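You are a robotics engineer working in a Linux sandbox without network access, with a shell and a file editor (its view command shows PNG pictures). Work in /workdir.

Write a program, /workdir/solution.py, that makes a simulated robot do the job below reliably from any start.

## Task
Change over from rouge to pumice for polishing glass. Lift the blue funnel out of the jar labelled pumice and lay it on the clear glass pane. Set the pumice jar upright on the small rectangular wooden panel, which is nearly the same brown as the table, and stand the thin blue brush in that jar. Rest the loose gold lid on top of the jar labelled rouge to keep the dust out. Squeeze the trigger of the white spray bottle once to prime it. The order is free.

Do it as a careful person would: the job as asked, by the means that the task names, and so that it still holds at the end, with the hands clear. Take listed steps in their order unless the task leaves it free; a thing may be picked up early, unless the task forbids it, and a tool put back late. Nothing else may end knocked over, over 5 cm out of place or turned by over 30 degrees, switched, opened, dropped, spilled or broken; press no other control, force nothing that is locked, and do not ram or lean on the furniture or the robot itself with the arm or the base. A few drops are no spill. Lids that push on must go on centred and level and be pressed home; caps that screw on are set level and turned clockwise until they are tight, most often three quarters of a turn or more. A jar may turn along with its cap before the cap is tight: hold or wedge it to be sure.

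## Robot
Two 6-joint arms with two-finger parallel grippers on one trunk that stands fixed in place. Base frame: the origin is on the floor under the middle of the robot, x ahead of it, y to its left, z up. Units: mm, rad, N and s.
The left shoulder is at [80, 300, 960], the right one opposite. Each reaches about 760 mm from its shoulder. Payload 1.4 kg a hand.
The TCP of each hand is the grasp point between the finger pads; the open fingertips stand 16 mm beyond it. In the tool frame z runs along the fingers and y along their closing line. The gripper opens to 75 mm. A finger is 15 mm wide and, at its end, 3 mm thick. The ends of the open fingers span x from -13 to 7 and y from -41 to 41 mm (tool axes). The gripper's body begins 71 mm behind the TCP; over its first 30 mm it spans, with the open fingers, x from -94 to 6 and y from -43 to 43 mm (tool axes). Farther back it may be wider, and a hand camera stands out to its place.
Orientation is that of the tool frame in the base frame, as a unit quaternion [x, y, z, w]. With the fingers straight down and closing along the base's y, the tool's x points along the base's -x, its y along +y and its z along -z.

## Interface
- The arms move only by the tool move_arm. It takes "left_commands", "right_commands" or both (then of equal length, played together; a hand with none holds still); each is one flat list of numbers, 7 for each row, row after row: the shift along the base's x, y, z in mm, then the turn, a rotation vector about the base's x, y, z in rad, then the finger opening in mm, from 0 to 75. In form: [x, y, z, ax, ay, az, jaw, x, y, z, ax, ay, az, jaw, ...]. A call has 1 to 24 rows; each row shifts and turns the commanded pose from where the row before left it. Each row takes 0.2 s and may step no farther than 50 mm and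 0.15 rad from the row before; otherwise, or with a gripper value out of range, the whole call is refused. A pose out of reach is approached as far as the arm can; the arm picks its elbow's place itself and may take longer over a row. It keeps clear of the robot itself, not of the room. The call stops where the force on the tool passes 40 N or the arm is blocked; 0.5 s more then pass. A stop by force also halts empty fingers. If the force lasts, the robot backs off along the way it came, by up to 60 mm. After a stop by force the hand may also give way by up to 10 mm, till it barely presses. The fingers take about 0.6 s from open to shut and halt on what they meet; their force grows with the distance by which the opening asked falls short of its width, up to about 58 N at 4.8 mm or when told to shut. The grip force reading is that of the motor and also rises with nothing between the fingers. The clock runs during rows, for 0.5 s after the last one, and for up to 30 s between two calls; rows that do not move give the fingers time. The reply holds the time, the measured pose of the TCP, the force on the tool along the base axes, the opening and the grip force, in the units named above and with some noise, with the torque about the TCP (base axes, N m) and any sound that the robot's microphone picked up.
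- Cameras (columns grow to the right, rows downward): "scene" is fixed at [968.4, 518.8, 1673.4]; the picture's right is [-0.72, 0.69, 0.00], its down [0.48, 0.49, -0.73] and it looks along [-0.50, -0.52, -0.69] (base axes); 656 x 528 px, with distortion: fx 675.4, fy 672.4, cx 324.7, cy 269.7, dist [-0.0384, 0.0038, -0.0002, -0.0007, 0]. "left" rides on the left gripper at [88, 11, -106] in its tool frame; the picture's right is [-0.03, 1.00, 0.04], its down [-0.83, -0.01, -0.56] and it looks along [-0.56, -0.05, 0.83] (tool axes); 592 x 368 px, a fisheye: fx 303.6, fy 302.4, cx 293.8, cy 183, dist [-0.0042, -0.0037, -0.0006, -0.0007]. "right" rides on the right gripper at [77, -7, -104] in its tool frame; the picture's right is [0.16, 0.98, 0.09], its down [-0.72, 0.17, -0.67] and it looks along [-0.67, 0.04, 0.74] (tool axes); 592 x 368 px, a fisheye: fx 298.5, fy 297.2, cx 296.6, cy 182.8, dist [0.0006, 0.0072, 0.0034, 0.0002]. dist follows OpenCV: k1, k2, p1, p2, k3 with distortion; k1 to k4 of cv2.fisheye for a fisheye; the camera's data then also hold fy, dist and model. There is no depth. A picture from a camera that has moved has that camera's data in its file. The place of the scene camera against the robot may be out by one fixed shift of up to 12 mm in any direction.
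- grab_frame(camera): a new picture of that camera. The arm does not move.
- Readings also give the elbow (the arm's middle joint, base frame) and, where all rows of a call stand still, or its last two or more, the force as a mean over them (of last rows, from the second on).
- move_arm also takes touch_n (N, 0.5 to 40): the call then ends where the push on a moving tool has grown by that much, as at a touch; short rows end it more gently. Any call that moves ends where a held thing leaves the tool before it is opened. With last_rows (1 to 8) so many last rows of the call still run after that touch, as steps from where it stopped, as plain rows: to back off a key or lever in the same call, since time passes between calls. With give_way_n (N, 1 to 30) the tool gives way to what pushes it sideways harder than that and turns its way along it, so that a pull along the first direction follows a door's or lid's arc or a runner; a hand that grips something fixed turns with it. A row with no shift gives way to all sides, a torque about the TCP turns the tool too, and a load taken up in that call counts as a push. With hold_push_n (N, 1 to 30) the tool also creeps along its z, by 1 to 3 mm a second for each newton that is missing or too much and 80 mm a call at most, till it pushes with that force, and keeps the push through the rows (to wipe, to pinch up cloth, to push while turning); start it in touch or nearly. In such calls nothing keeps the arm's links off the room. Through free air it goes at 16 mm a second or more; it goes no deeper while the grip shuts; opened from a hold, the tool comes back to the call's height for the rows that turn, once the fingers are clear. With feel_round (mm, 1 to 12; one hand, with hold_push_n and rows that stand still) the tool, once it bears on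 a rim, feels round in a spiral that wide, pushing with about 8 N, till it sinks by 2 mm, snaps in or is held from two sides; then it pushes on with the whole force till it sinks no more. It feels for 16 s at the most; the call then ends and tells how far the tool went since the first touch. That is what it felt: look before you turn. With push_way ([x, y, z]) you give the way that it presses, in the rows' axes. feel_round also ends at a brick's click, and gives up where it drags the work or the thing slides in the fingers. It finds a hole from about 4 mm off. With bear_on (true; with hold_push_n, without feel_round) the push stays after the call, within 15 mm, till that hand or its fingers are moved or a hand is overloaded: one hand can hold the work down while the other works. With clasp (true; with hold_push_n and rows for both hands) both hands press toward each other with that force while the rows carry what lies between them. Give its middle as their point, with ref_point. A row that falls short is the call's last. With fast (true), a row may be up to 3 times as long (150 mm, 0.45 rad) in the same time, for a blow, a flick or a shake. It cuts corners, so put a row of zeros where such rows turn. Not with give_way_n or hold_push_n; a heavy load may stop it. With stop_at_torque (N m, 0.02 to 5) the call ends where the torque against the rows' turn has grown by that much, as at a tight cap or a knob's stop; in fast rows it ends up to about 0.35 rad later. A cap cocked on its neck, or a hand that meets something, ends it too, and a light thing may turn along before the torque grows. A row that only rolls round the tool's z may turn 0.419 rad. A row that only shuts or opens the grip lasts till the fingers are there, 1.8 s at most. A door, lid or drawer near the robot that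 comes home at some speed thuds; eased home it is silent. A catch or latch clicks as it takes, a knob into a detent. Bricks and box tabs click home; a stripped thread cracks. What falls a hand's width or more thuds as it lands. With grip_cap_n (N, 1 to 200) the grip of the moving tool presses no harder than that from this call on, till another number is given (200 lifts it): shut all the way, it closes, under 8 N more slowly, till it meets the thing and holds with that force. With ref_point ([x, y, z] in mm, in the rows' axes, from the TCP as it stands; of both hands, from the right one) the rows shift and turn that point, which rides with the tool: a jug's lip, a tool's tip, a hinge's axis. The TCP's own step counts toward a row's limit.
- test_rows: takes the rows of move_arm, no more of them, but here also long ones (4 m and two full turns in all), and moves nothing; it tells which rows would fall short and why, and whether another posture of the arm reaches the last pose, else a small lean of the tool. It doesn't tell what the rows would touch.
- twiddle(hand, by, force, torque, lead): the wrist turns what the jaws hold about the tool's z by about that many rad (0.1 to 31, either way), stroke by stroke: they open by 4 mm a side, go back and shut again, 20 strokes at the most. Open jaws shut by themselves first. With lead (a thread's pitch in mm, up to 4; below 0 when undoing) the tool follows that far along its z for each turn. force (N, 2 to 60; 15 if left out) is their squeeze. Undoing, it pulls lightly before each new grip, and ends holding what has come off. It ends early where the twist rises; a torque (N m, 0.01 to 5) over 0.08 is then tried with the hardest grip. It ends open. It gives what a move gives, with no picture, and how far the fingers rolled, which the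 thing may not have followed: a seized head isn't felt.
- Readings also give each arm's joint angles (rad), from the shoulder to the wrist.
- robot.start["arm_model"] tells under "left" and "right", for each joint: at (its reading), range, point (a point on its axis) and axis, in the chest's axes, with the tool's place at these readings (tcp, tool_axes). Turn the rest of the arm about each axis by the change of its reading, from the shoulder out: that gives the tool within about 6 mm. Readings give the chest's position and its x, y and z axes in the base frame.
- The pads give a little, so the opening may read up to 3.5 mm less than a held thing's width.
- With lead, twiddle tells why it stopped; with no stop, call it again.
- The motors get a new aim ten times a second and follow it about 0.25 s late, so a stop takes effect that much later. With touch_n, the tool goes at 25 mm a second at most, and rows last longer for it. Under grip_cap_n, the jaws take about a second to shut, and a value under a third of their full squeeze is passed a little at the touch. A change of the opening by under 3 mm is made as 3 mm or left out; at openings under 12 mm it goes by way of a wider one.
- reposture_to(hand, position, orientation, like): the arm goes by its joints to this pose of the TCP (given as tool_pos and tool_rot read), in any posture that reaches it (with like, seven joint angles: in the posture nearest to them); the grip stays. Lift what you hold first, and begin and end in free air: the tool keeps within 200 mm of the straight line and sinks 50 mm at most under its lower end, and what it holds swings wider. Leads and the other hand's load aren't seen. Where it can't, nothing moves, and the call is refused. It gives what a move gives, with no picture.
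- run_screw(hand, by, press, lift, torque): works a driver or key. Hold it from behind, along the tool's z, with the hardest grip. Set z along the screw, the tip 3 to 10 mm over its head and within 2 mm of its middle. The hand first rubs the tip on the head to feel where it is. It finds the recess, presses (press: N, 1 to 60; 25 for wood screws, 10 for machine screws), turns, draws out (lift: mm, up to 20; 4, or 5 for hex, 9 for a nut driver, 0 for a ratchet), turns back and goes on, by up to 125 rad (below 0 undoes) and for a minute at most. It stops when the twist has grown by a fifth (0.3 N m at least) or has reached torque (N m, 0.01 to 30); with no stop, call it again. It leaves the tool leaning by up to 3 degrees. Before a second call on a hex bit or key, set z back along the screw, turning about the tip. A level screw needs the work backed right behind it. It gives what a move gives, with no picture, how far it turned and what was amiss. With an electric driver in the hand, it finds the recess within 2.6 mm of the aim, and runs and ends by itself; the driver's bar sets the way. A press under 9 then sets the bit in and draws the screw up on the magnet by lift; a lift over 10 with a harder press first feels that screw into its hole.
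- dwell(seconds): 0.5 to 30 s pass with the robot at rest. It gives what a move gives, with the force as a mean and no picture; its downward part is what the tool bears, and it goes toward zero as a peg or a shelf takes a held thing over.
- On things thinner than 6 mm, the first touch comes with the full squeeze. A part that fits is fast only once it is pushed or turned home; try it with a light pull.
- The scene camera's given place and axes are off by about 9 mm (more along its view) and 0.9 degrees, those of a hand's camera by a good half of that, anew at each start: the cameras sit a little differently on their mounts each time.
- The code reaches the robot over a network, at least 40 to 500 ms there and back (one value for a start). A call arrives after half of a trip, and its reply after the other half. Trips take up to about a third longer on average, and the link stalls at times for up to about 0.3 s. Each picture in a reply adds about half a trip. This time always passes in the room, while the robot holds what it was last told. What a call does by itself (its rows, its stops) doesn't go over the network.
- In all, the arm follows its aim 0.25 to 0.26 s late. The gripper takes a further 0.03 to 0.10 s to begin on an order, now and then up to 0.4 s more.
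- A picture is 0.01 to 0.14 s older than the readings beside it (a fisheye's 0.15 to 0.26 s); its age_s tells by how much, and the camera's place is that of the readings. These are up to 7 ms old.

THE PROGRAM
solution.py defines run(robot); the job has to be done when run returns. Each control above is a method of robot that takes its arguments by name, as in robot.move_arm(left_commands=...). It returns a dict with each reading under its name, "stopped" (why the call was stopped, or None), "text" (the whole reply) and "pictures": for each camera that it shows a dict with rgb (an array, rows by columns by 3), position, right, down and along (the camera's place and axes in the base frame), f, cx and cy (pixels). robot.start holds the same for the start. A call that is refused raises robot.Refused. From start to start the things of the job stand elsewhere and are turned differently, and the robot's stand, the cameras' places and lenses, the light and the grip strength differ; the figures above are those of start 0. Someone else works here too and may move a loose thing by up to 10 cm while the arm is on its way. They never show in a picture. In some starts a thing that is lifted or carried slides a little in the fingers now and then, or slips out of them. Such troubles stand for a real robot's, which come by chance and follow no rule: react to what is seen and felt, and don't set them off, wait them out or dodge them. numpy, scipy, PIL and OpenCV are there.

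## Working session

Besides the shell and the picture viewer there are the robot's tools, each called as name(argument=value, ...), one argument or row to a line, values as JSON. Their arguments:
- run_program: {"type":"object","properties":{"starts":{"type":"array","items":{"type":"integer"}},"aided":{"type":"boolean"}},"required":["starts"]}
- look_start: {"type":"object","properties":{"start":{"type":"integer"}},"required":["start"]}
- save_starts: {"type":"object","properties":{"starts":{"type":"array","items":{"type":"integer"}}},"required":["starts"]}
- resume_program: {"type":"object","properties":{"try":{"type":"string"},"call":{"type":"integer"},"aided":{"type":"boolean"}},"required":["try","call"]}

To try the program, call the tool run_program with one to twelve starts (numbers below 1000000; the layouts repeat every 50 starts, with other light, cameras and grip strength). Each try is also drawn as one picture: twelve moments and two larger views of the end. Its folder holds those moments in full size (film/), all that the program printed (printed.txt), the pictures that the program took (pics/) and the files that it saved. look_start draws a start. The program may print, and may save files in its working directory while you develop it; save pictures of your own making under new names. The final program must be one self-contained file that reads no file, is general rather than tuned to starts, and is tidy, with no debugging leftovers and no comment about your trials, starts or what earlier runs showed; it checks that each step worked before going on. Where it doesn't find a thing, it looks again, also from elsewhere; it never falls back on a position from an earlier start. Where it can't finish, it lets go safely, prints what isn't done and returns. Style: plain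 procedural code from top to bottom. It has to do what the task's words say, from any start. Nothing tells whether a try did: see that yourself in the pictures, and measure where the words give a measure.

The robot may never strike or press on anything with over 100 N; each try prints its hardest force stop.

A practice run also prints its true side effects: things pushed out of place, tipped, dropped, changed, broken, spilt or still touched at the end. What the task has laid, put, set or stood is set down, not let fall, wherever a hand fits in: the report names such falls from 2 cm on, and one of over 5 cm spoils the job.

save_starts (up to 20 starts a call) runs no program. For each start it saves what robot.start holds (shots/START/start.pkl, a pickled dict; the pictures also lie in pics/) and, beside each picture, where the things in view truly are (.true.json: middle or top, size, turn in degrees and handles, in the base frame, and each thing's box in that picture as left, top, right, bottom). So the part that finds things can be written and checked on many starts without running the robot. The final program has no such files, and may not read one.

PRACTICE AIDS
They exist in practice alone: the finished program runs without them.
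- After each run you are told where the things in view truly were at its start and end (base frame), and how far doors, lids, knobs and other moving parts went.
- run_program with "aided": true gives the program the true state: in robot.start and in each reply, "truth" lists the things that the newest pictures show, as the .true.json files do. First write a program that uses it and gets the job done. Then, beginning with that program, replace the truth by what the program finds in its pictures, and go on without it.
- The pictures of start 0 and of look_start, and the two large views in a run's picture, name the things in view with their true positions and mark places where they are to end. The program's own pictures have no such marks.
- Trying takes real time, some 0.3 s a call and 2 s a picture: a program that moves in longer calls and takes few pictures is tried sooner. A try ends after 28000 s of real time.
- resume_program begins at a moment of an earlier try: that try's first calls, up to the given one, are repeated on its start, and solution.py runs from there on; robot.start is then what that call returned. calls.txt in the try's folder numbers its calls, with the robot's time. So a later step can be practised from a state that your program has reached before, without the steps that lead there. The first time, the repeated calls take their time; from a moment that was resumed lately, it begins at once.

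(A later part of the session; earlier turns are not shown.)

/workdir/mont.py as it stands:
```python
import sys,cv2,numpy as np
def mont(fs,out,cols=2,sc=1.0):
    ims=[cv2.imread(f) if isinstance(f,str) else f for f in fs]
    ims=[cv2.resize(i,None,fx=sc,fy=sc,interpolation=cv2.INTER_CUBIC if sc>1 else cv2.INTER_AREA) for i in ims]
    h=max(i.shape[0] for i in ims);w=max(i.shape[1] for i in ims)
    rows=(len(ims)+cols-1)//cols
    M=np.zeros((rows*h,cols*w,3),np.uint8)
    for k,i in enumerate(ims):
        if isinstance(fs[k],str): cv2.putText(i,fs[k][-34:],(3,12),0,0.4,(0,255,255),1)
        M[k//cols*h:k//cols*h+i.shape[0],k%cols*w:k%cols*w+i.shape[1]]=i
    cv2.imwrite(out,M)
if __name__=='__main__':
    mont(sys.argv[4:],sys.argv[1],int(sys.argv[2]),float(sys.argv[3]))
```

run_program(
  starts=[30,31,32,33,34,35],
)

```text
start 30: the program ran to its end; ended at 328 s after 208 calls; force stops 0; side effects: none; picture: runs/025_start30/film.png
truly, at the start (base frame, mm): spray bottle trigger middle [586.0, -198.0, 1109.0], turned to -0.0 degrees (shut 0.0, open 20.0); funnel middle [552.0, 108.0, 973.0], turned -88.0 degrees; spare glass pane middle [714.0, 88.0, 887.0], turned 173.0 degrees; jar of pumice middle [551.0, 118.0, 923.0], turned -88.0 degrees; spare floor panel middle [584.0, 404.0, 889.0], turned -24.0 degrees; art brush middle [474.0, 187.0, 889.0], turned 180.0 degrees; lid middle [427.0, -168.0, 892.0], turned -89.0 degrees; jar of rouge middle [504.0, -55.0, 923.0], turned -169.0 degrees; spray bottle middle [556.0, -219.0, 1019.0], turned -144.0 degrees; rubber stamp middle [631.0, -297.0, 923.0], turned -49.0 degrees; spares drawer middle [548.0, 528.0, 745.0], slid to 0.0 (shut 0.0, open 330.0); open tin of wax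 middle [456.0, 675.0, 894.0], turned -88.0 degrees; cloth drawer middle [563.0, -12.0, 745.0], slid to 0.0 (shut 0.0, open 330.0); index card middle [752.0, -337.0, 885.0], turned -88.0 degrees
truly, at the end (base frame, mm): spray bottle trigger middle [586.0, -191.0, 1109.0], turned to -0.0 degrees (shut 0.0, open 20.0); funnel middle [713.0, 77.0, 952.0], turned -100.0 degrees; spare glass pane middle [714.0, 88.0, 887.0], turned 173.0 degrees; jar of pumice middle [589.0, 404.0, 933.0], turned -64.0 degrees; spare floor panel middle [584.0, 404.0, 889.0], turned -24.0 degrees; art brush middle [613.0, 411.0, 1000.0], turned -164.0 degrees; lid middle [502.0, -55.0, 961.0], turned -78.0 degrees; jar of rouge middle [502.0, -55.0, 923.0], turned -169.0 degrees; spray bottle middle [556.0, -212.0, 1019.0], turned -145.0 degrees; open tin of wax middle [456.0, 675.0, 894.0], turned -88.0 degrees; rubber stamp middle [631.0, -297.0, 923.0], turned -49.0 degrees
truly, parts that move: spray bottle trigger turns from 0 (shut) to 20 (open) degrees: -0 at the start, -0 to 20 on the way, -0 at the end; spares drawer slides from 0 (shut) to 330 (open) mm: 0 at the start, 0 to 0 on the way, 0 at the end; cloth drawer slides from 0 (shut) to 330 (open) mm: 0 at the start, 0 to 0 on the way, 0 at the end; model lamp switch turns from 0 (shut) to 48 (open) degrees: 48 at the start, 48 to 48 on the way, 48 at the end; zero button slides from 0 (shut) to 4 (open) mm: -0 at the start, -0 to -0 on the way, -0 at the end; stop button slides from 0 (shut) to 4 (open) mm: -0 at the start, -0 to -0 on the way, -0 at the end; speed dial turns from 0 (shut) to 90 (open) degrees: 0 at the start, 0 to 0 on the way, 0 at the end; start button slides from 0 (shut) to 4 (open) mm: -0 at the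 start, -0 to -0 on the way, -0 at the end
the left arm stopped: stopped in row 1 (left hand): the held thing left the tool; the commanded pose is now the measured one

start 31: the program ran to its end; ended at 294 s after 196 calls; force stops 0; side effects: none; picture: runs/025_start31/film.png
truly, at the start (base frame, mm): spray bottle trigger middle [635.0, -140.0, 1097.0], turned to -0.0 degrees (shut 0.0, open 20.0); funnel middle [567.0, 103.0, 960.0], turned -88.0 degrees; spare glass pane middle [716.0, 137.0, 874.0], turned 119.0 degrees; jar of pumice middle [567.0, 112.0, 910.0], turned -88.0 degrees; spare floor panel middle [631.0, 288.0, 876.0], turned -85.0 degrees; art brush middle [444.0, 267.0, 876.0], turned 100.0 degrees; lid middle [454.0, -177.0, 879.0], turned -90.0 degrees; jar of rouge middle [454.0, -27.0, 910.0], turned 93.0 degrees; rubber stamp middle [640.0, -322.0, 910.0], turned -32.0 degrees; spares drawer middle [559.0, 522.0, 733.0], slid to 0.0 (shut 0.0, open 330.0); spray bottle middle [653.0, -172.0, 1006.0], turned -61.0 degrees; open tin of wax middle [465.0, 669.0, 881.0], turned -88.0 degrees; cloth drawer middle [580.0, -17.0, 733.0], slid to 0.0 (shut 0.0, open 330.0)
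truly, at the end (base frame, mm): spray bottle trigger middle [635.0, -141.0, 1097.0], turned to -0.0 degrees (shut 0.0, open 20.0); funnel middle [721.0, 125.0, 939.0], turned -82.0 degrees; spare glass pane middle [716.0, 137.0, 874.0], turned 119.0 degrees; jar of pumice middle [634.0, 288.0, 920.0], turned -68.0 degrees; spare floor panel middle [631.0, 288.0, 876.0], turned -85.0 degrees; art brush middle [659.0, 284.0, 987.0], turned 170.0 degrees; lid middle [452.0, -28.0, 948.0], turned -71.0 degrees; jar of rouge middle [452.0, -28.0, 910.0], turned 93.0 degrees; open tin of wax middle [465.0, 669.0, 881.0], turned -88.0 degrees
truly, parts that move: spray bottle trigger turns from 0 (shut) to 20 (open) degrees: -0 at the start, -0 to 20 on the way, -0 at the end; spares drawer slides from 0 (shut) to 330 (open) mm: 0 at the start, 0 to 0 on the way, 0 at the end; cloth drawer slides from 0 (shut) to 330 (open) mm: 0 at the start, 0 to 0 on the way, 0 at the end; stop button slides from 0 (shut) to 4 (open) mm: -0 at the start, -0 to -0 on the way, -0 at the end; speed dial turns from 0 (shut) to 90 (open) degrees: 0 at the start, 0 to 0 on the way, 0 at the end; zero button slides from 0 (shut) to 4 (open) mm: -0 at the start, -0 to -0 on the way, -0 at the end; start button slides from 0 (shut) to 4 (open) mm: -0 at the start, -0 to -0 on the way, -0 at the end; mains switch turns from 0 (shut) to 48 (open) degrees: 48 at the start, 48 to 48 on the way, 48 at the end

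start 32: the program ran to its end; ended at 317 s after 188 calls; force stops 0; side effects: none; picture: runs/025_start32/film.png
truly, at the start (base frame, mm): spray bottle trigger middle [603.0, -132.0, 1105.0], turned to -0.0 degrees (shut 0.0, open 20.0); funnel middle [549.0, 84.0, 968.0], turned -91.0 degrees; spare glass pane middle [721.0, 164.0, 882.0], turned -177.0 degrees; jar of pumice middle [549.0, 93.0, 919.0], turned -91.0 degrees; spare floor panel middle [624.0, 328.0, 885.0], turned -130.0 degrees; art brush middle [419.0, 306.0, 885.0], turned -110.0 degrees; lid middle [434.0, -180.0, 887.0], turned -94.0 degrees; jar of rouge middle [482.0, -85.0, 919.0], turned 69.0 degrees; spray bottle middle [586.0, -164.0, 1015.0], turned -117.0 degrees; rubber stamp middle [631.0, -342.0, 919.0], turned -70.0 degrees; spares drawer middle [562.0, 503.0, 741.0], slid to 0.0 (shut 0.0, open 330.0); cloth drawer middle [555.0, -37.0, 741.0], slid to 0.0 (shut 0.0, open 330.0); open tin of wax middle [477.0, 654.0, 890.0], turned -91.0 degrees; sponge middle [699.0, -149.0, 896.0]; index card middle [730.0, -369.0, 881.0], turned -91.0 degrees
truly, at the end (base frame, mm): spray bottle trigger middle [602.0, -133.0, 1105.0], turned to -0.0 degrees (shut 0.0, open 20.0); funnel middle [724.0, 155.0, 947.0], turned -80.0 degrees; spare glass pane middle [721.0, 164.0, 882.0], turned -177.0 degrees; jar of pumice middle [627.0, 327.0, 929.0], turned -65.0 degrees; spare floor panel middle [624.0, 328.0, 885.0], turned -130.0 degrees; art brush middle [652.0, 326.0, 996.0], turned 179.0 degrees; lid middle [481.0, -85.0, 957.0], turned -84.0 degrees; jar of rouge middle [481.0, -85.0, 919.0], turned 69.0 degrees; open tin of wax middle [477.0,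 654.0, 890.0], turned -91.0 degrees; spray bottle middle [586.0, -165.0, 1015.0], turned -116.0 degrees; rubber stamp middle [631.0, -342.0, 919.0], turned -70.0 degrees
truly, parts that move: spray bottle trigger turns from 0 (shut) to 20 (open) degrees: -0 at the start, -0 to 20 on the way, -0 at the end; spares drawer slides from 0 (shut) to 330 (open) mm: 0 at the start, 0 to 0 on the way, 0 at the end; cloth drawer slides from 0 (shut) to 330 (open) mm: 0 at the start, 0 to 0 on the way, 0 at the end; model lamp switch turns from 0 (shut) to 48 (open) degrees: 48 at the start, 48 to 48 on the way, 48 at the end; zero button slides from 0 (shut) to 4 (open) mm: -0 at the start, -0 to -0 on the way, -0 at the end; speed dial turns from 0 (shut) to 90 (open) degrees: 0 at the start, 0 to 0 on the way, 0 at the end; stop button slides from 0 (shut) to 4 (open) mm: -0 at the start, -0 to -0 on the way, -0 at the end; start button slides from 0 (shut) to 4 (open) mm: -0 at the start, -0 to -0 on the way, -0 at the end

start 33: the program ran to its end; ended at 320 s after 218 calls; force stops 0; side effects: none; picture: runs/025_start33/film.png
truly, at the start (base frame, mm): spray bottle trigger middle [513.0, -266.0, 1096.0], turned to -0.0 degrees (shut 0.0, open 20.0); funnel middle [539.0, 12.0, 959.0], turned -97.0 degrees; spare glass pane middle [728.0, 99.0, 873.0], turned 45.0 degrees; jar of pumice middle [540.0, 22.0, 910.0], turned -97.0 degrees; spare floor panel middle [570.0, 207.0, 876.0], turned 166.0 degrees; art brush middle [406.0, 72.0, 876.0], turned 55.0 degrees; lid middle [384.0, -228.0, 878.0], turned -119.0 degrees; jar of rouge middle [399.0, -64.0, 910.0], turned 93.0 degrees; spray bottle middle [480.0, -282.0, 1006.0], turned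 -153.0 degrees; rubber stamp middle [567.0, -396.0, 910.0], turned -102.0 degrees; cloth drawer middle [532.0, -108.0, 732.0], slid to 0.0 (shut 0.0, open 330.0); spares drawer middle [597.0, 428.0, 732.0], slid to 0.0 (shut 0.0, open 330.0); open tin of wax middle [528.0, 587.0, 881.0], turned -97.0 degrees; sponge middle [709.0, -153.0, 887.0]; index card middle [672.0, -457.0, 872.0], turned -97.0 degrees
truly, at the end (base frame, mm): spray bottle trigger middle [515.0, -264.0, 1096.0], turned to -0.0 degrees (shut 0.0, open 20.0); funnel middle [728.0, 88.0, 938.0], turned -84.0 degrees; spare glass pane middle [728.0, 99.0, 873.0], turned 45.0 degrees; jar of pumice middle [575.0, 208.0, 920.0], turned -78.0 degrees; spare floor panel middle [570.0, 207.0, 876.0], turned 166.0 degrees; art brush middle [599.0, 202.0, 986.0], turned 165.0 degrees; lid middle [396.0, -67.0, 948.0], turned -70.0 degrees; jar of rouge middle [396.0, -67.0, 910.0], turned 93.0 degrees; spray bottle middle [482.0, -280.0, 1006.0], turned -154.0 degrees; rubber stamp middle [567.0, -396.0, 910.0], turned -102.0 degrees; open tin of wax middle [528.0, 587.0, 881.0], turned -97.0 degrees
truly, parts that move: spray bottle trigger turns from 0 (shut) to 20 (open) degrees: -0 at the start, -0 to 20 on the way, -0 at the end; cloth drawer slides from 0 (shut) to 330 (open) mm: 0 at the start, 0 to 0 on the way, 0 at the end; spares drawer slides from 0 (shut) to 330 (open) mm: 0 at the start, 0 to 0 on the way, 0 at the end; zero button slides from 0 (shut) to 4 (open) mm: -0 at the start, -0 to -0 on the way, -0 at the end; model lamp switch turns from 0 (shut) to 48 (open) degrees: 48 at the start, 48 to 48 on the way, 48 at the end; speed dial turns from 0 (shut) to 90 (open) degrees: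 0 at the start, 0 to 0 on the way, 0 at the end; stop button slides from 0 (shut) to 4 (open) mm: -0 at the start, -0 to -0 on the way, -0 at the end; start button slides from 0 (shut) to 4 (open) mm: -0 at the start, -0 to -0 on the way, -0 at the end

start 34: the program ran to its end; ended at 360 s after 262 calls; force stops 0; side effects: none; picture: runs/025_start34/film.png
truly, at the start (base frame, mm): spray bottle trigger middle [543.0, -196.0, 1113.0], turned to -0.0 degrees (shut 0.0, open 20.0); funnel middle [541.0, 65.0, 976.0], turned -92.0 degrees; spare glass pane middle [728.0, 71.0, 890.0], turned -118.0 degrees; jar of pumice middle [542.0, 75.0, 927.0], turned -92.0 degrees; spare floor panel middle [545.0, 189.0, 893.0], turned 54.0 degrees; art brush middle [585.0, 320.0, 893.0], turned 16.0 degrees; lid middle [411.0, -190.0, 895.0], turned -125.0 degrees; jar of rouge middle [499.0, -95.0, 927.0], turned -97.0 degrees; spray bottle middle [512.0, -217.0, 1023.0], turned -145.0 degrees; spares drawer middle [566.0, 485.0, 749.0], slid to 0.0 (shut 0.0, open 330.0); cloth drawer middle [545.0, -55.0, 749.0], slid to 0.0 (shut 0.0, open 330.0); sponge middle [665.0, -177.0, 904.0]; open tin of wax middle [484.0, 638.0, 898.0], turned -92.0 degrees; index card middle [712.0, -392.0, 889.0], turned -92.0 degrees
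truly, at the end (base frame, mm): spray bottle trigger middle [549.0, -195.0, 1113.0], turned to -0.0 degrees (shut 0.0, open 20.0); funnel middle [735.0, 58.0, 955.0], turned -74.0 degrees; spare glass pane middle [728.0, 71.0, 890.0], turned -118.0 degrees; jar of pumice middle [548.0, 190.0, 937.0], turned -80.0 degrees; spare floor panel middle [545.0, 189.0, 893.0], turned 54.0 degrees; art brush middle [570.0, 180.0, 1004.0], turned 161.0 degrees; lid middle [494.0, -96.0, 965.0], turned -118.0 degrees; jar of rouge middle [494.0, -96.0, 927.0], turned -96.0 degrees; spray bottle middle [516.0, -210.0, 1023.0], turned -157.0 degrees; rubber stamp middle [569.0, -343.0, 927.0], turned -106.0 degrees; open tin of wax middle [484.0, 638.0, 898.0], turned -92.0 degrees
truly, parts that move: spray bottle trigger turns from 0 (shut) to 20 (open) degrees: -0 at the start, -0 to 20 on the way, -0 at the end; spares drawer slides from 0 (shut) to 330 (open) mm: 0 at the start, 0 to 0 on the way, 0 at the end; cloth drawer slides from 0 (shut) to 330 (open) mm: 0 at the start, 0 to 0 on the way, 0 at the end; model lamp switch turns from 0 (shut) to 48 (open) degrees: 48 at the start, 48 to 48 on the way, 48 at the end; zero button slides from 0 (shut) to 4 (open) mm: -0 at the start, -0 to -0 on the way, -0 at the end; speed dial turns from 0 (shut) to 90 (open) degrees: 0 at the start, 0 to 0 on the way, 0 at the end; stop button slides from 0 (shut) to 4 (open) mm: -0 at the start, -0 to -0 on the way, -0 at the end; start button slides from 0 (shut) to 4 (open) mm: -0 at the start, -0 to -0 on the way, -0 at the end

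start 35: the program ran to its end; ended at 318 s after 194 calls; force stops 0; side effects: none; picture: runs/025_start35/film.png
truly, at the start (base frame, mm): spray bottle trigger middle [547.0, -167.0, 1114.0], turned to -0.0 degrees (shut 0.0, open 20.0); funnel middle [563.0, 24.0, 978.0], turned -85.0 degrees; spare glass pane middle [738.0, 22.0, 892.0], turned 168.0 degrees; jar of pumice middle [562.0, 34.0, 928.0], turned -85.0 degrees; spare floor panel middle [593.0, 170.0, 894.0], turned -171.0 degrees; art brush middle [423.0, 202.0, 894.0], turned -65.0 degrees; lid middle [458.0, -255.0, 897.0], turned -100.0 degrees; jar of rouge middle [461.0, -58.0, 928.0], turned -70.0 degrees; spares drawer middle [533.0, 442.0, 750.0], slid to 0.0 (shut 0.0, open 330.0); spray bottle middle [576.0, -191.0, 1024.0], turned -40.0 degrees; open tin of wax middle [432.0, 584.0, 899.0], turned -85.0 degrees; cloth drawer middle [581.0, -95.0, 750.0], slid to 0.0 (shut 0.0, open 330.0); brass title plate middle [648.0, 523.0, 892.0], turned -88.0 degrees; rubber stamp middle [721.0, -337.0, 928.0], turned -30.0 degrees
truly, at the end (base frame, mm): spray bottle trigger middle [545.0, -165.0, 1114.0], turned to -0.0 degrees (shut 0.0, open 20.0); funnel middle [739.0, 8.0, 957.0], turned -76.0 degrees; spare glass pane middle [738.0, 22.0, 892.0], turned 168.0 degrees; jar of pumice middle [595.0, 171.0, 938.0], turned -70.0 degrees; spare floor panel middle [593.0, 170.0, 894.0], turned -171.0 degrees; art brush middle [621.0, 167.0, 1005.0], turned -8.0 degrees; lid middle [458.0, -58.0, 966.0], turned -73.0 degrees; jar of rouge middle [458.0, -58.0, 928.0], turned -70.0 degrees; open tin of wax middle [432.0, 584.0, 899.0], turned -85.0 degrees;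 spray bottle middle [573.0, -189.0, 1024.0], turned -40.0 degrees
truly, parts that move: spray bottle trigger turns from 0 (shut) to 20 (open) degrees: -0 at the start, -0 to 20 on the way, -0 at the end; spares drawer slides from 0 (shut) to 330 (open) mm: 0 at the start, 0 to 0 on the way, 0 at the end; cloth drawer slides from 0 (shut) to 330 (open) mm: 0 at the start, 0 to 0 on the way, 0 at the end; zero button slides from 0 (shut) to 4 (open) mm: -0 at the start, -0 to -0 on the way, -0 at the end; stop button slides from 0 (shut) to 4 (open) mm: -0 at the start, -0 to -0 on the way, -0 at the end; start button slides from 0 (shut) to 4 (open) mm: -0 at the start, -0 to -0 on the way, -0 at the end; speed dial turns from 0 (shut) to 90 (open) degrees: 0 at the start, 0 to 0 on the way, 0 at the end; mains switch turns from 0 (shut) to 48 (open) degrees: 48 at the start, 48 to 48 on the way, 48 at the end
```

```bash
cd /workdir && cp solution.py final025.py; ls runs/025_start30; grep -n -B7 -A6 -i "left the tool\|stopped" runs/025_start30/calls.txt | cut -c1-220 | head -40; head -5 runs/025_start30/calls.txt | cut -c1-200
```

```text
calls.txt
film
film.png
pics
printed.txt
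solution.py
1 1.4 s move_arm
2 2.8 s move_arm
3 4.4 s move_arm
4 4.5 s grab_frame
5 7.6 s move_arm
```

View /workdir/runs/025_start30/film.png

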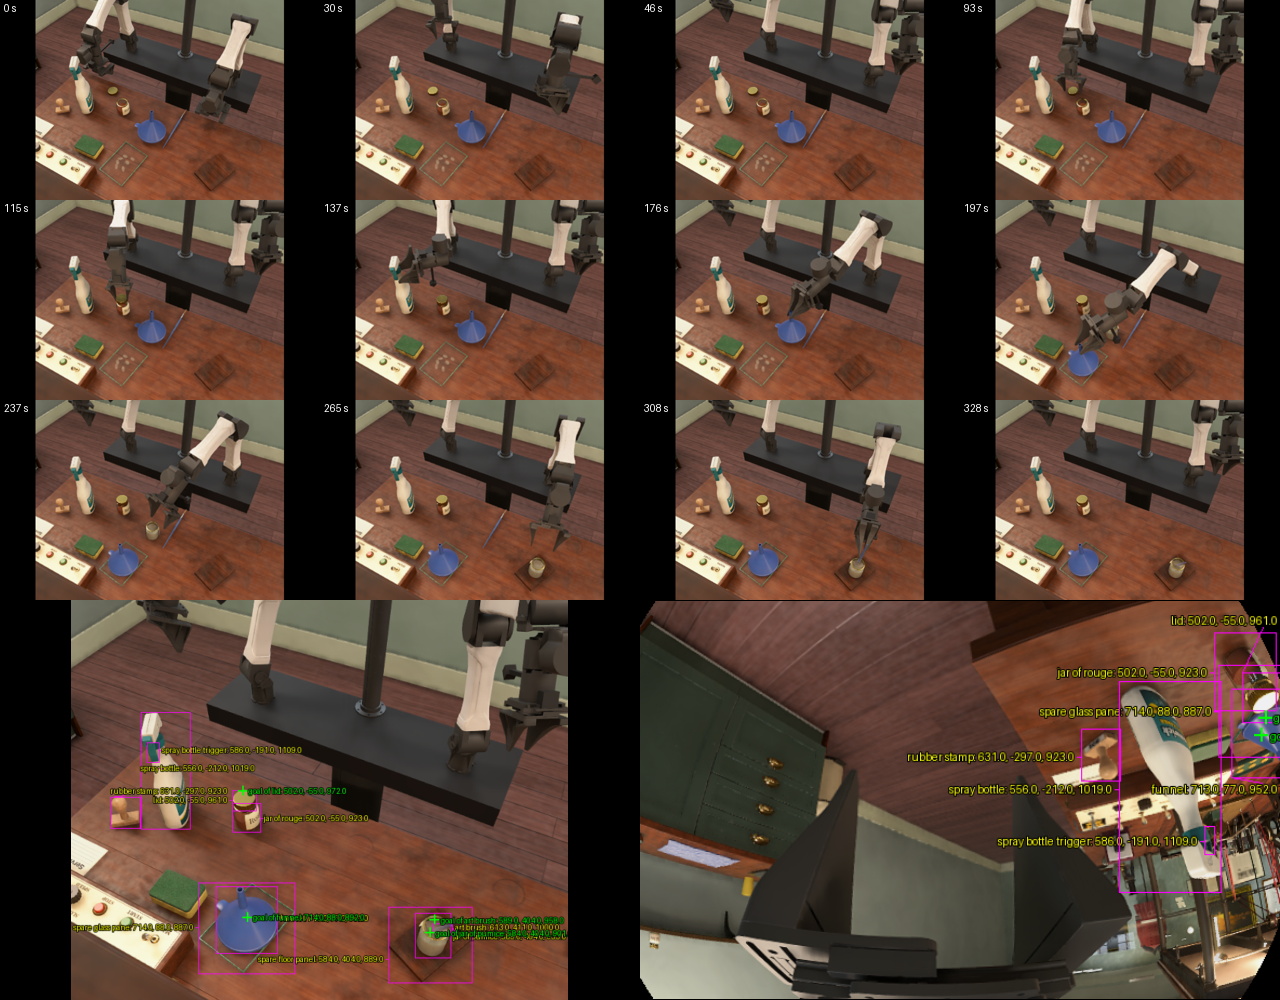

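```bash
cd /workdir && ls runs/025_start30/pics | grep png | tr '\n' ' ' | cut -c1-2000; echo; awk 'NR>78{printf "%s:%s%s ", $1, $2, ($4=="grab_frame"?"G":"")}' runs/025_start30/calls.txt
```

```text
000_left.png 000_right.png 000_scene.png 004_left.png 007_left.png 009_right.png 011_right.png 015_left.png 020_right.png 023_scene.png 027_right.png 029_right.png 047_right.png 049_right.png 051_right.png 053_right.png 056_right.png 058_right.png 060_right.png 062_right.png 064_right.png 067_right.png 076_right.png 080_right.png 083_right.png 094_right.png 100_left.png 106_left.png 119_left.png 120_scene.png 121_right.png 133_left.png 135_left.png 138_left.png 151_scene.png 152_left.png 153_right.png 156_left.png 160_left.png 166_left.png 167_scene.png 168_right.png 170_left.png 171_scene.png 172_right.png 186_left.png 188_left.png 190_left.png 205_left.png 206_scene.png 207_right.png 209_left.png 210_scene.png 211_right.png 223_scene.png 229_scene.png 230_left.png 231_right.png 233_scene.png 234_left.png 235_right.png 

79:155.8 80:161.2 81:163.7 82:163.9G 83:165.4 84:166.2 85:167.0 86:167.8 87:167.9G 88:169.5 89:170.3 90:171.1 91:171.9 92:172.8 93:176.2 94:177.8 95:178.6 96:184.6 97:185.9 98:186.1G 99:186.4G 100:186.6G 101:188.7 102:189.6 103:190.4 104:191.2 105:192.0 106:192.8 107:193.6 108:194.5 109:196.7 110:198.2 111:198.3G 112:203.1 113:203.2G 114:204.7 115:205.7 116:205.8G 117:207.8 118:209.6 119:210.8 120:211.9 121:213.8 122:214.8 123:216.4 124:218.2 125:223.7 126:225.2 127:225.3G 128:225.4G 129:225.6G 130:233.8 131:235.2 132:235.3G 133:237.4 134:238.2 135:238.3G 136:240.7 137:242.7 138:243.9 139:245.1 140:248.5 141:248.7G 142:249.3G 143:249.5G 144:251.3 145:251.4G 146:252.1G 147:252.2G 148:254.0 149:254.8 150:255.7 151:256.5 152:257.3 153:258.1 154:258.9 155:259.7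 156:260.5 157:261.4 158:263.6 159:265.4 160:265.5G 161:271.1 162:271.2G 163:273.0 164:273.1G 165:274.9 166:275.7 167:276.5 168:277.4 169:278.2 170:279.0 171:279.8 172:280.6 173:283.4 174:285.4 175:286.2 176:291.8 177:294.0 178:294.1G 179:294.4G 180:294.6G 181:296.6 182:296.7G 183:297.0G 184:297.1G 185:299.1 186:299.9 187:300.7 188:301.9 189:302.8 190:304.0 191:304.8 192:305.6 193:306.4 194:307.2 195:308.1 196:308.2G 197:310.5 198:311.9 199:312.7 200:318.3 201:321.7 202:321.8G 203:322.0G 204:322.1G 205:327.3 206:327.4G 207:327.6G 208:328.0G 
```

run_program(
  starts=[36,37,38,39,40,41],
)

```text
start 36: the program ran to its end; ended at 330 s after 231 calls; force stops 0; side effects: none; picture: runs/026_start36/film.png
truly, at the start (base frame, mm): spray bottle trigger middle [634.0, -142.0, 1113.0], turned to -0.0 degrees (shut 0.0, open 20.0); funnel middle [620.0, 115.0, 977.0], turned -85.0 degrees; spare glass pane middle [814.0, 125.0, 891.0], turned 177.0 degrees; jar of pumice middle [619.0, 125.0, 927.0], turned -85.0 degrees; spare floor panel middle [682.0, 294.0, 893.0], turned 2.0 degrees; art brush middle [565.0, 338.0, 893.0], turned -85.0 degrees; lid middle [531.0, -160.0, 896.0], turned -66.0 degrees; jar of rouge middle [599.0, -51.0, 927.0], turned 87.0 degrees; spray bottle middle [627.0, -178.0, 1023.0], turned -101.0 degrees; spares drawer middle [589.0, 534.0, 749.0], slid to 0.0 (shut 0.0, open 330.0); cloth drawer middle [639.0, -4.0, 749.0], slid to 0.0 (shut 0.0, open 330.0); open tin of wax middle [488.0, 675.0, 898.0], turned -85.0 degrees; sponge middle [728.0, -15.0, 905.0]
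truly, at the end (base frame, mm): spray bottle trigger middle [635.0, -142.0, 1114.0], turned to -0.0 degrees (shut 0.0, open 20.0); funnel middle [801.0, 119.0, 956.0], turned -85.0 degrees; spare glass pane middle [814.0, 125.0, 891.0], turned 177.0 degrees; jar of pumice middle [676.0, 296.0, 937.0], turned -68.0 degrees; spare floor panel middle [682.0, 294.0, 893.0], turned 2.0 degrees; art brush middle [701.0, 295.0, 1004.0], turned 177.0 degrees; lid middle [594.0, -53.0, 965.0], turned -58.0 degrees; jar of rouge middle [594.0, -53.0, 927.0], turned 88.0 degrees; open tin of wax middle [488.0, 675.0, 898.0], turned -85.0 degrees
truly, parts that move: spray bottle trigger turns from 0 (shut) to 20 (open) degrees: -0 at the start, -0 to 20 on the way, -0 at the end; spares drawer slides from 0 (shut) to 330 (open) mm: 0 at the start, 0 to 0 on the way, 0 at the end; cloth drawer slides from 0 (shut) to 330 (open) mm: 0 at the start, 0 to 0 on the way, 0 at the end; stop button slides from 0 (shut) to 4 (open) mm: -0 at the start, -0 to -0 on the way, -0 at the end; speed dial turns from 0 (shut) to 90 (open) degrees: 0 at the start, 0 to 0 on the way, 0 at the end; start button slides from 0 (shut) to 4 (open) mm: -0 at the start, -0 to -0 on the way, -0 at the end; mains switch turns from 0 (shut) to 48 (open) degrees: 48 at the start, 48 to 48 on the way, 48 at the end; zero button slides from 0 (shut) to 4 (open) mm: -0 at the start, -0 to -0 on the way, -0 at the end

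start 37: the program ran to its end; ended at 332 s after 203 calls; force stops 0; side effects: none; picture: runs/026_start37/film.png
truly, at the start (base frame, mm): spray bottle trigger middle [580.0, -238.0, 1112.0], turned to -0.0 degrees (shut 0.0, open 20.0); funnel middle [549.0, 56.0, 975.0], turned -86.0 degrees; spare glass pane middle [715.0, 113.0, 889.0], turned -82.0 degrees; jar of pumice middle [549.0, 66.0, 925.0], turned -86.0 degrees; spare floor panel middle [664.0, 279.0, 891.0], turned -86.0 degrees; art brush middle [414.0, 189.0, 891.0], turned -91.0 degrees; lid middle [454.0, -229.0, 894.0], turned -85.0 degrees; jar of rouge middle [503.0, -95.0, 925.0], turned -18.0 degrees; spray bottle middle [564.0, -270.0, 1021.0], turned -117.0 degrees; spares drawer middle [530.0, 475.0, 748.0], slid to 0.0 (shut 0.0, open 330.0); open tin of wax middle [433.0, 619.0, 896.0], turned -86.0 degrees; rubber stamp middle [659.0, -375.0, 925.0], turned -133.0 degrees; cloth drawer middle [565.0, -64.0, 748.0], slid to 0.0 (shut 0.0, open 330.0); brass title plate middle [648.0, 553.0, 889.0], turned -89.0 degrees; sponge middle [724.0, -158.0, 903.0]
truly, at the end (base frame, mm): spray bottle trigger middle [580.0, -237.0, 1112.0], turned to -0.0 degrees (shut 0.0, open 20.0); funnel middle [719.0, 103.0, 954.0], turned -77.0 degrees; spare glass pane middle [715.0, 113.0, 889.0], turned -82.0 degrees; jar of pumice middle [668.0, 279.0, 935.0], turned -63.0 degrees; spare floor panel middle [664.0, 279.0, 891.0], turned -86.0 degrees; art brush middle [694.0, 279.0, 1002.0], turned -179.0 degrees; lid middle [501.0, -95.0, 963.0], turned -71.0 degrees; jar of rouge middle [501.0, -95.0, 925.0], turned -18.0 degrees; open tin of wax middle [433.0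, 619.0, 896.0], turned -86.0 degrees; spray bottle middle [564.0, -269.0, 1021.0], turned -116.0 degrees
truly, parts that move: spray bottle trigger turns from 0 (shut) to 20 (open) degrees: -0 at the start, -0 to 20 on the way, -0 at the end; spares drawer slides from 0 (shut) to 330 (open) mm: 0 at the start, 0 to 0 on the way, 0 at the end; cloth drawer slides from 0 (shut) to 330 (open) mm: 0 at the start, 0 to 0 on the way, 0 at the end; model lamp switch turns from 0 (shut) to 48 (open) degrees: 48 at the start, 48 to 48 on the way, 48 at the end; zero button slides from 0 (shut) to 4 (open) mm: -0 at the start, -0 to -0 on the way, -0 at the end; stop button slides from 0 (shut) to 4 (open) mm: -0 at the start, -0 to -0 on the way, -0 at the end; speed dial turns from 0 (shut) to 90 (open) degrees: 0 at the start, 0 to 0 on the way, 0 at the end; start button slides from 0 (shut) to 4 (open) mm: -0 at the start, -0 to -0 on the way, -0 at the end

start 38: the program ran to its end; ended at 417 s after 220 calls; force stops 0; side effects: none; picture: runs/026_start38/film.png
truly, at the start (base frame, mm): spray bottle trigger middle [583.0, -348.0, 1105.0], turned to -0.0 degrees (shut 0.0, open 20.0); funnel middle [575.0, -112.0, 968.0], turned -88.0 degrees; spare glass pane middle [718.0, -101.0, 882.0], turned -102.0 degrees; jar of pumice middle [575.0, -102.0, 918.0], turned -88.0 degrees; spare floor panel middle [688.0, 162.0, 884.0], turned 91.0 degrees; art brush middle [423.0, 198.0, 884.0], turned 89.0 degrees; lid middle [457.0, -384.0, 887.0], turned -125.0 degrees; jar of rouge middle [519.0, -308.0, 918.0], turned 156.0 degrees; open tin of wax middle [478.0, 455.0, 889.0], turned -88.0 degrees; spray bottle middle [581.0, -384.0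, 1014.0], turned -94.0 degrees; spares drawer middle [570.0, 308.0, 741.0], slid to 0.0 (shut 0.0, open 330.0); cloth drawer middle [586.0, -232.0, 741.0], slid to 0.0 (shut 0.0, open 330.0); brass title plate middle [690.0, 381.0, 882.0], turned -91.0 degrees; rubber stamp middle [713.0, -458.0, 918.0], turned -117.0 degrees
truly, at the end (base frame, mm): spray bottle trigger middle [584.0, -347.0, 1105.0], turned to -0.0 degrees (shut 0.0, open 20.0); funnel middle [720.0, -111.0, 947.0], turned -80.0 degrees; spare glass pane middle [718.0, -101.0, 882.0], turned -102.0 degrees; jar of pumice middle [688.0, 161.0, 928.0], turned -69.0 degrees; spare floor panel middle [689.0, 162.0, 884.0], turned 91.0 degrees; art brush middle [713.0, 156.0, 995.0], turned 166.0 degrees; lid middle [519.0, -309.0, 956.0], turned -113.0 degrees; jar of rouge middle [519.0, -309.0, 918.0], turned 156.0 degrees; open tin of wax middle [478.0, 455.0, 889.0], turned -88.0 degrees; spray bottle middle [581.0, -383.0, 1014.0], turned -94.0 degrees
truly, parts that move: spray bottle trigger turns from 0 (shut) to 20 (open) degrees: -0 at the start, -0 to 20 on the way, -0 at the end; spares drawer slides from 0 (shut) to 330 (open) mm: 0 at the start, 0 to 0 on the way, 0 at the end; cloth drawer slides from 0 (shut) to 330 (open) mm: 0 at the start, 0 to 0 on the way, 0 at the end; stop button slides from 0 (shut) to 4 (open) mm: -0 at the start, -0 to -0 on the way, -0 at the end; speed dial turns from 0 (shut) to 90 (open) degrees: 0 at the start, 0 to 0 on the way, 0 at the end; start button slides from 0 (shut) to 4 (open) mm: -0 at the start, -0 to -0 on the way, -0 at the end; mains switch turns from 0 (shut) to 48 (open) degrees: 48 at the start, 48 to 48 on the way, 48 at the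 end; zero button slides from 0 (shut) to 4 (open) mm: -0 at the start, -0 to -0 on the way, -0 at the end

start 39: the program ran to its end; ended at 306 s after 216 calls; force stops 0; side effects: none; picture: runs/026_start39/film.png
truly, at the start (base frame, mm): spray bottle trigger middle [565.0, -271.0, 1113.0], turned to -0.0 degrees (shut 0.0, open 20.0); funnel middle [563.0, 11.0, 976.0], turned -87.0 degrees; spare glass pane middle [757.0, 77.0, 890.0], turned 67.0 degrees; jar of pumice middle [563.0, 21.0, 926.0], turned -87.0 degrees; spare floor panel middle [500.0, 175.0, 892.0], turned -79.0 degrees; art brush middle [397.0, 192.0, 892.0], turned -92.0 degrees; lid middle [461.0, -256.0, 895.0], turned -38.0 degrees; jar of rouge middle [524.0, -136.0, 926.0], turned 139.0 degrees; spray bottle middle [563.0, -308.0, 1022.0], turned -93.0 degrees; spares drawer middle [552.0, 431.0, 748.0], slid to 0.0 (shut 0.0, open 330.0); open tin of wax middle [458.0, 576.0, 897.0], turned -87.0 degrees; cloth drawer middle [576.0, -109.0, 748.0], slid to 0.0 (shut 0.0, open 330.0); sponge middle [654.0, -123.0, 904.0]; rubber stamp middle [699.0, -389.0, 926.0], turned -61.0 degrees; brass title plate middle [671.0, 506.0, 890.0], turned -90.0 degrees
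truly, at the end (base frame, mm): spray bottle trigger middle [564.0, -272.0, 1113.0], turned to -0.0 degrees (shut 0.0, open 20.0); funnel middle [762.0, 66.0, 955.0], turned -76.0 degrees; spare glass pane middle [757.0, 77.0, 890.0], turned 67.0 degrees; jar of pumice middle [504.0, 174.0, 936.0], turned -74.0 degrees; spare floor panel middle [500.0, 175.0, 892.0], turned -79.0 degrees; art brush middle [528.0, 167.0, 1003.0], turned 160.0 degrees; lid middle [519.0, -136.0, 964.0], turned -26.0 degrees; jar of rouge middle [519.0, -136.0, 926.0], turned 139.0 degrees; open tin of wax middle [458.0, 576.0, 897.0], turned -87.0 degrees; spray bottle middle [563.0, -308.0, 1022.0], turned -92.0 degrees
truly, parts that move: spray bottle trigger turns from 0 (shut) to 20 (open) degrees: -0 at the start, -0 to 20 on the way, -0 at the end; spares drawer slides from 0 (shut) to 330 (open) mm: 0 at the start, 0 to 0 on the way, 0 at the end; cloth drawer slides from 0 (shut) to 330 (open) mm: 0 at the start, 0 to 0 on the way, 0 at the end; zero button slides from 0 (shut) to 4 (open) mm: -0 at the start, -0 to -0 on the way, -0 at the end; model lamp switch turns from 0 (shut) to 48 (open) degrees: 48 at the start, 48 to 48 on the way, 48 at the end; speed dial turns from 0 (shut) to 90 (open) degrees: 0 at the start, 0 to 0 on the way, 0 at the end; stop button slides from 0 (shut) to 4 (open) mm: -0 at the start, -0 to -0 on the way, -0 at the end; start button slides from 0 (shut) to 4 (open) mm: -0 at the start, -0 to -0 on the way, -0 at the end

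start 40: the program ran to its end; ended at 299 s after 194 calls; force stops 0; side effects: none; picture: runs/026_start40/film.png
truly, at the start (base frame, mm): spray bottle trigger middle [545.0, -157.0, 1103.0], turned to -0.0 degrees (shut 0.0, open 20.0); funnel middle [559.0, 109.0, 967.0], turned -87.0 degrees; spare glass pane middle [687.0, 121.0, 881.0], turned 86.0 degrees; jar of pumice middle [559.0, 119.0, 917.0], turned -87.0 degrees; spare floor panel middle [612.0, 393.0, 883.0], turned 133.0 degrees; art brush middle [416.0, 389.0, 883.0], turned -98.0 degrees; lid middle [449.0, -170.0, 886.0], turned -98.0 degrees; jar of rouge middle [453.0, -20.0, 917.0], turned 172.0 degrees; spray bottle middle [575.0, -178.0, 1013.0], turned -35.0 degrees; rubber stamp middle [644.0, -274.0, 917.0], turned -102.0 degrees; spares drawer middle [543.0, 528.0, 739.0], slid to 0.0 (shut 0.0, open 330.0); open tin of wax middle [447.0, 673.0, 888.0], turned -87.0 degrees; cloth drawer middle [574.0, -11.0, 739.0], slid to 0.0 (shut 0.0, open 330.0)
truly, at the end (base frame, mm): spray bottle trigger middle [543.0, -156.0, 1103.0], turned to -0.0 degrees (shut 0.0, open 20.0); funnel middle [692.0, 106.0, 946.0], turned -95.0 degrees; spare glass pane middle [687.0, 121.0, 881.0], turned 86.0 degrees; jar of pumice middle [616.0, 395.0, 927.0], turned -58.0 degrees; spare floor panel middle [612.0, 393.0, 883.0], turned 133.0 degrees; art brush middle [643.0, 395.0, 993.0], turned -179.0 degrees; lid middle [450.0, -21.0, 955.0], turned -81.0 degrees; jar of rouge middle [450.0, -21.0, 917.0], turned 172.0 degrees; open tin of wax middle [447.0, 673.0, 888.0], turned -87.0 degrees; spray bottle middle [573.0, -177.0, 1013.0], turned -35.0 degrees
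truly, parts that move: spray bottle trigger turns from 0 (shut) to 20 (open) degrees: -0 at the start, -0 to 20 on the way, -0 at the end; spares drawer slides from 0 (shut) to 330 (open) mm: 0 at the start, 0 to 0 on the way, 0 at the end; cloth drawer slides from 0 (shut) to 330 (open) mm: 0 at the start, 0 to 0 on the way, 0 at the end; stop button slides from 0 (shut) to 4 (open) mm: -0 at the start, -0 to -0 on the way, -0 at the end; speed dial turns from 0 (shut) to 90 (open) degrees: 0 at the start, 0 to 0 on the way, 0 at the end; start button slides from 0 (shut) to 4 (open) mm: -0 at the start, -0 to -0 on the way, -0 at the end; mains switch turns from 0 (shut) to 48 (open) degrees: 48 at the start, 48 to 48 on the way, 48 at the end; zero button slides from 0 (shut) to 4 (open) mm: -0 at the start, -0 to -0 on the way, -0 at the end

start 41: the program ran to its end; ended at 300 s after 204 calls; force stops 0; side effects: none; picture: runs/026_start41/film.png
truly, at the start (base frame, mm): spray bottle trigger middle [550.0, -175.0, 1103.0], turned to -0.0 degrees (shut 0.0, open 20.0); funnel middle [526.0, 3.0, 966.0], turned -85.0 degrees; spare glass pane middle [739.0, 22.0, 880.0], turned -41.0 degrees; jar of pumice middle [525.0, 13.0, 916.0], turned -85.0 degrees; spare floor panel middle [606.0, 266.0, 882.0], turned 72.0 degrees; art brush middle [403.0, 265.0, 882.0], turned -114.0 degrees; lid middle [429.0, -281.0, 885.0], turned -29.0 degrees; jar of rouge middle [397.0, -94.0, 916.0], turned -163.0 degrees; open tin of wax middle [392.0, 563.0, 887.0], turned -85.0 degrees; spray bottle middle [542.0, -211.0, 1012.0], turned -103.0 degrees; cloth drawer middle [545.0, -116.0, 738.0], slid to 0.0 (shut 0.0, open 330.0); rubber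 stamp middle [666.0, -340.0, 916.0], turned -25.0 degrees; spares drawer middle [494.0, 422.0, 738.0], slid to 0.0 (shut 0.0, open 330.0); brass title plate middle [609.0, 503.0, 880.0], turned -88.0 degrees; sponge middle [726.0, -173.0, 894.0]
truly, at the end (base frame, mm): spray bottle trigger middle [549.0, -176.0, 1103.0], turned to -0.0 degrees (shut 0.0, open 20.0); funnel middle [743.0, 11.0, 945.0], turned -72.0 degrees; spare glass pane middle [739.0, 22.0, 880.0], turned -41.0 degrees; jar of pumice middle [609.0, 266.0, 926.0], turned -55.0 degrees; spare floor panel middle [606.0, 266.0, 882.0], turned 72.0 degrees; art brush middle [635.0, 268.0, 993.0], turned -179.0 degrees; lid middle [396.0, -94.0, 954.0], turned -1.0 degrees; jar of rouge middle [396.0, -94.0, 916.0], turned -163.0 degrees; open tin of wax middle [392.0, 563.0, 887.0], turned -85.0 degrees; spray bottle middle [541.0, -212.0, 1012.0], turned -102.0 degrees; brass title plate middle [609.0, 503.0, 880.0], turned -88.0 degrees
truly, parts that move: spray bottle trigger turns from 0 (shut) to 20 (open) degrees: -0 at the start, -0 to 20 on the way, -0 at the end; cloth drawer slides from 0 (shut) to 330 (open) mm: 0 at the start, 0 to 0 on the way, 0 at the end; spares drawer slides from 0 (shut) to 330 (open) mm: 0 at the start, 0 to 0 on the way, 0 at the end; zero button slides from 0 (shut) to 4 (open) mm: -0 at the start, -0 to -0 on the way, -0 at the end; model lamp switch turns from 0 (shut) to 48 (open) degrees: 48 at the start, 48 to 48 on the way, 48 at the end; speed dial turns from 0 (shut) to 90 (open) degrees: 0 at the start, 0 to 0 on the way, 0 at the end; stop button slides from 0 (shut) to 4 (open) mm: -0 at the start, -0 to -0 on the way, -0 at the end; start button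 slides from 0 (shut) to 4 (open) mm: -0 at the start, -0 to -0 on the way, -0 at the end
```

```bash
cd /workdir; cmp solution.py runs/026_start41/solution.py && cmp solution.py runs/025_start30/solution.py && echo same; python3 - <<'E'
import glob,cv2
from mont import mont
ims=[]
fs=[(d[-2:],sorted(glob.glob(d+'/pics/*scene.png'))[-1]) for d in sorted(glob.glob('runs/02[56]_*'))]
fs+=[('30 before grip','runs/025_start30/pics/138_left.png'),('30 after stop','runs/025_start30/pics/151_scene.png'),('30 second grip','runs/025_start30/pics/160_left.png')]
for n,f in fs:
    im=cv2.imread(f)
    if 'left' in f: im=im[::-1,::-1]
    im=cv2.resize(im,(480,386),interpolation=cv2.INTER_AREA); cv2.putText(im,n,(4,22),0,.7,(0,255,255),2); ims.append(im)
mont(ims,'v/ends.png',4)
E
```

```text
same
```

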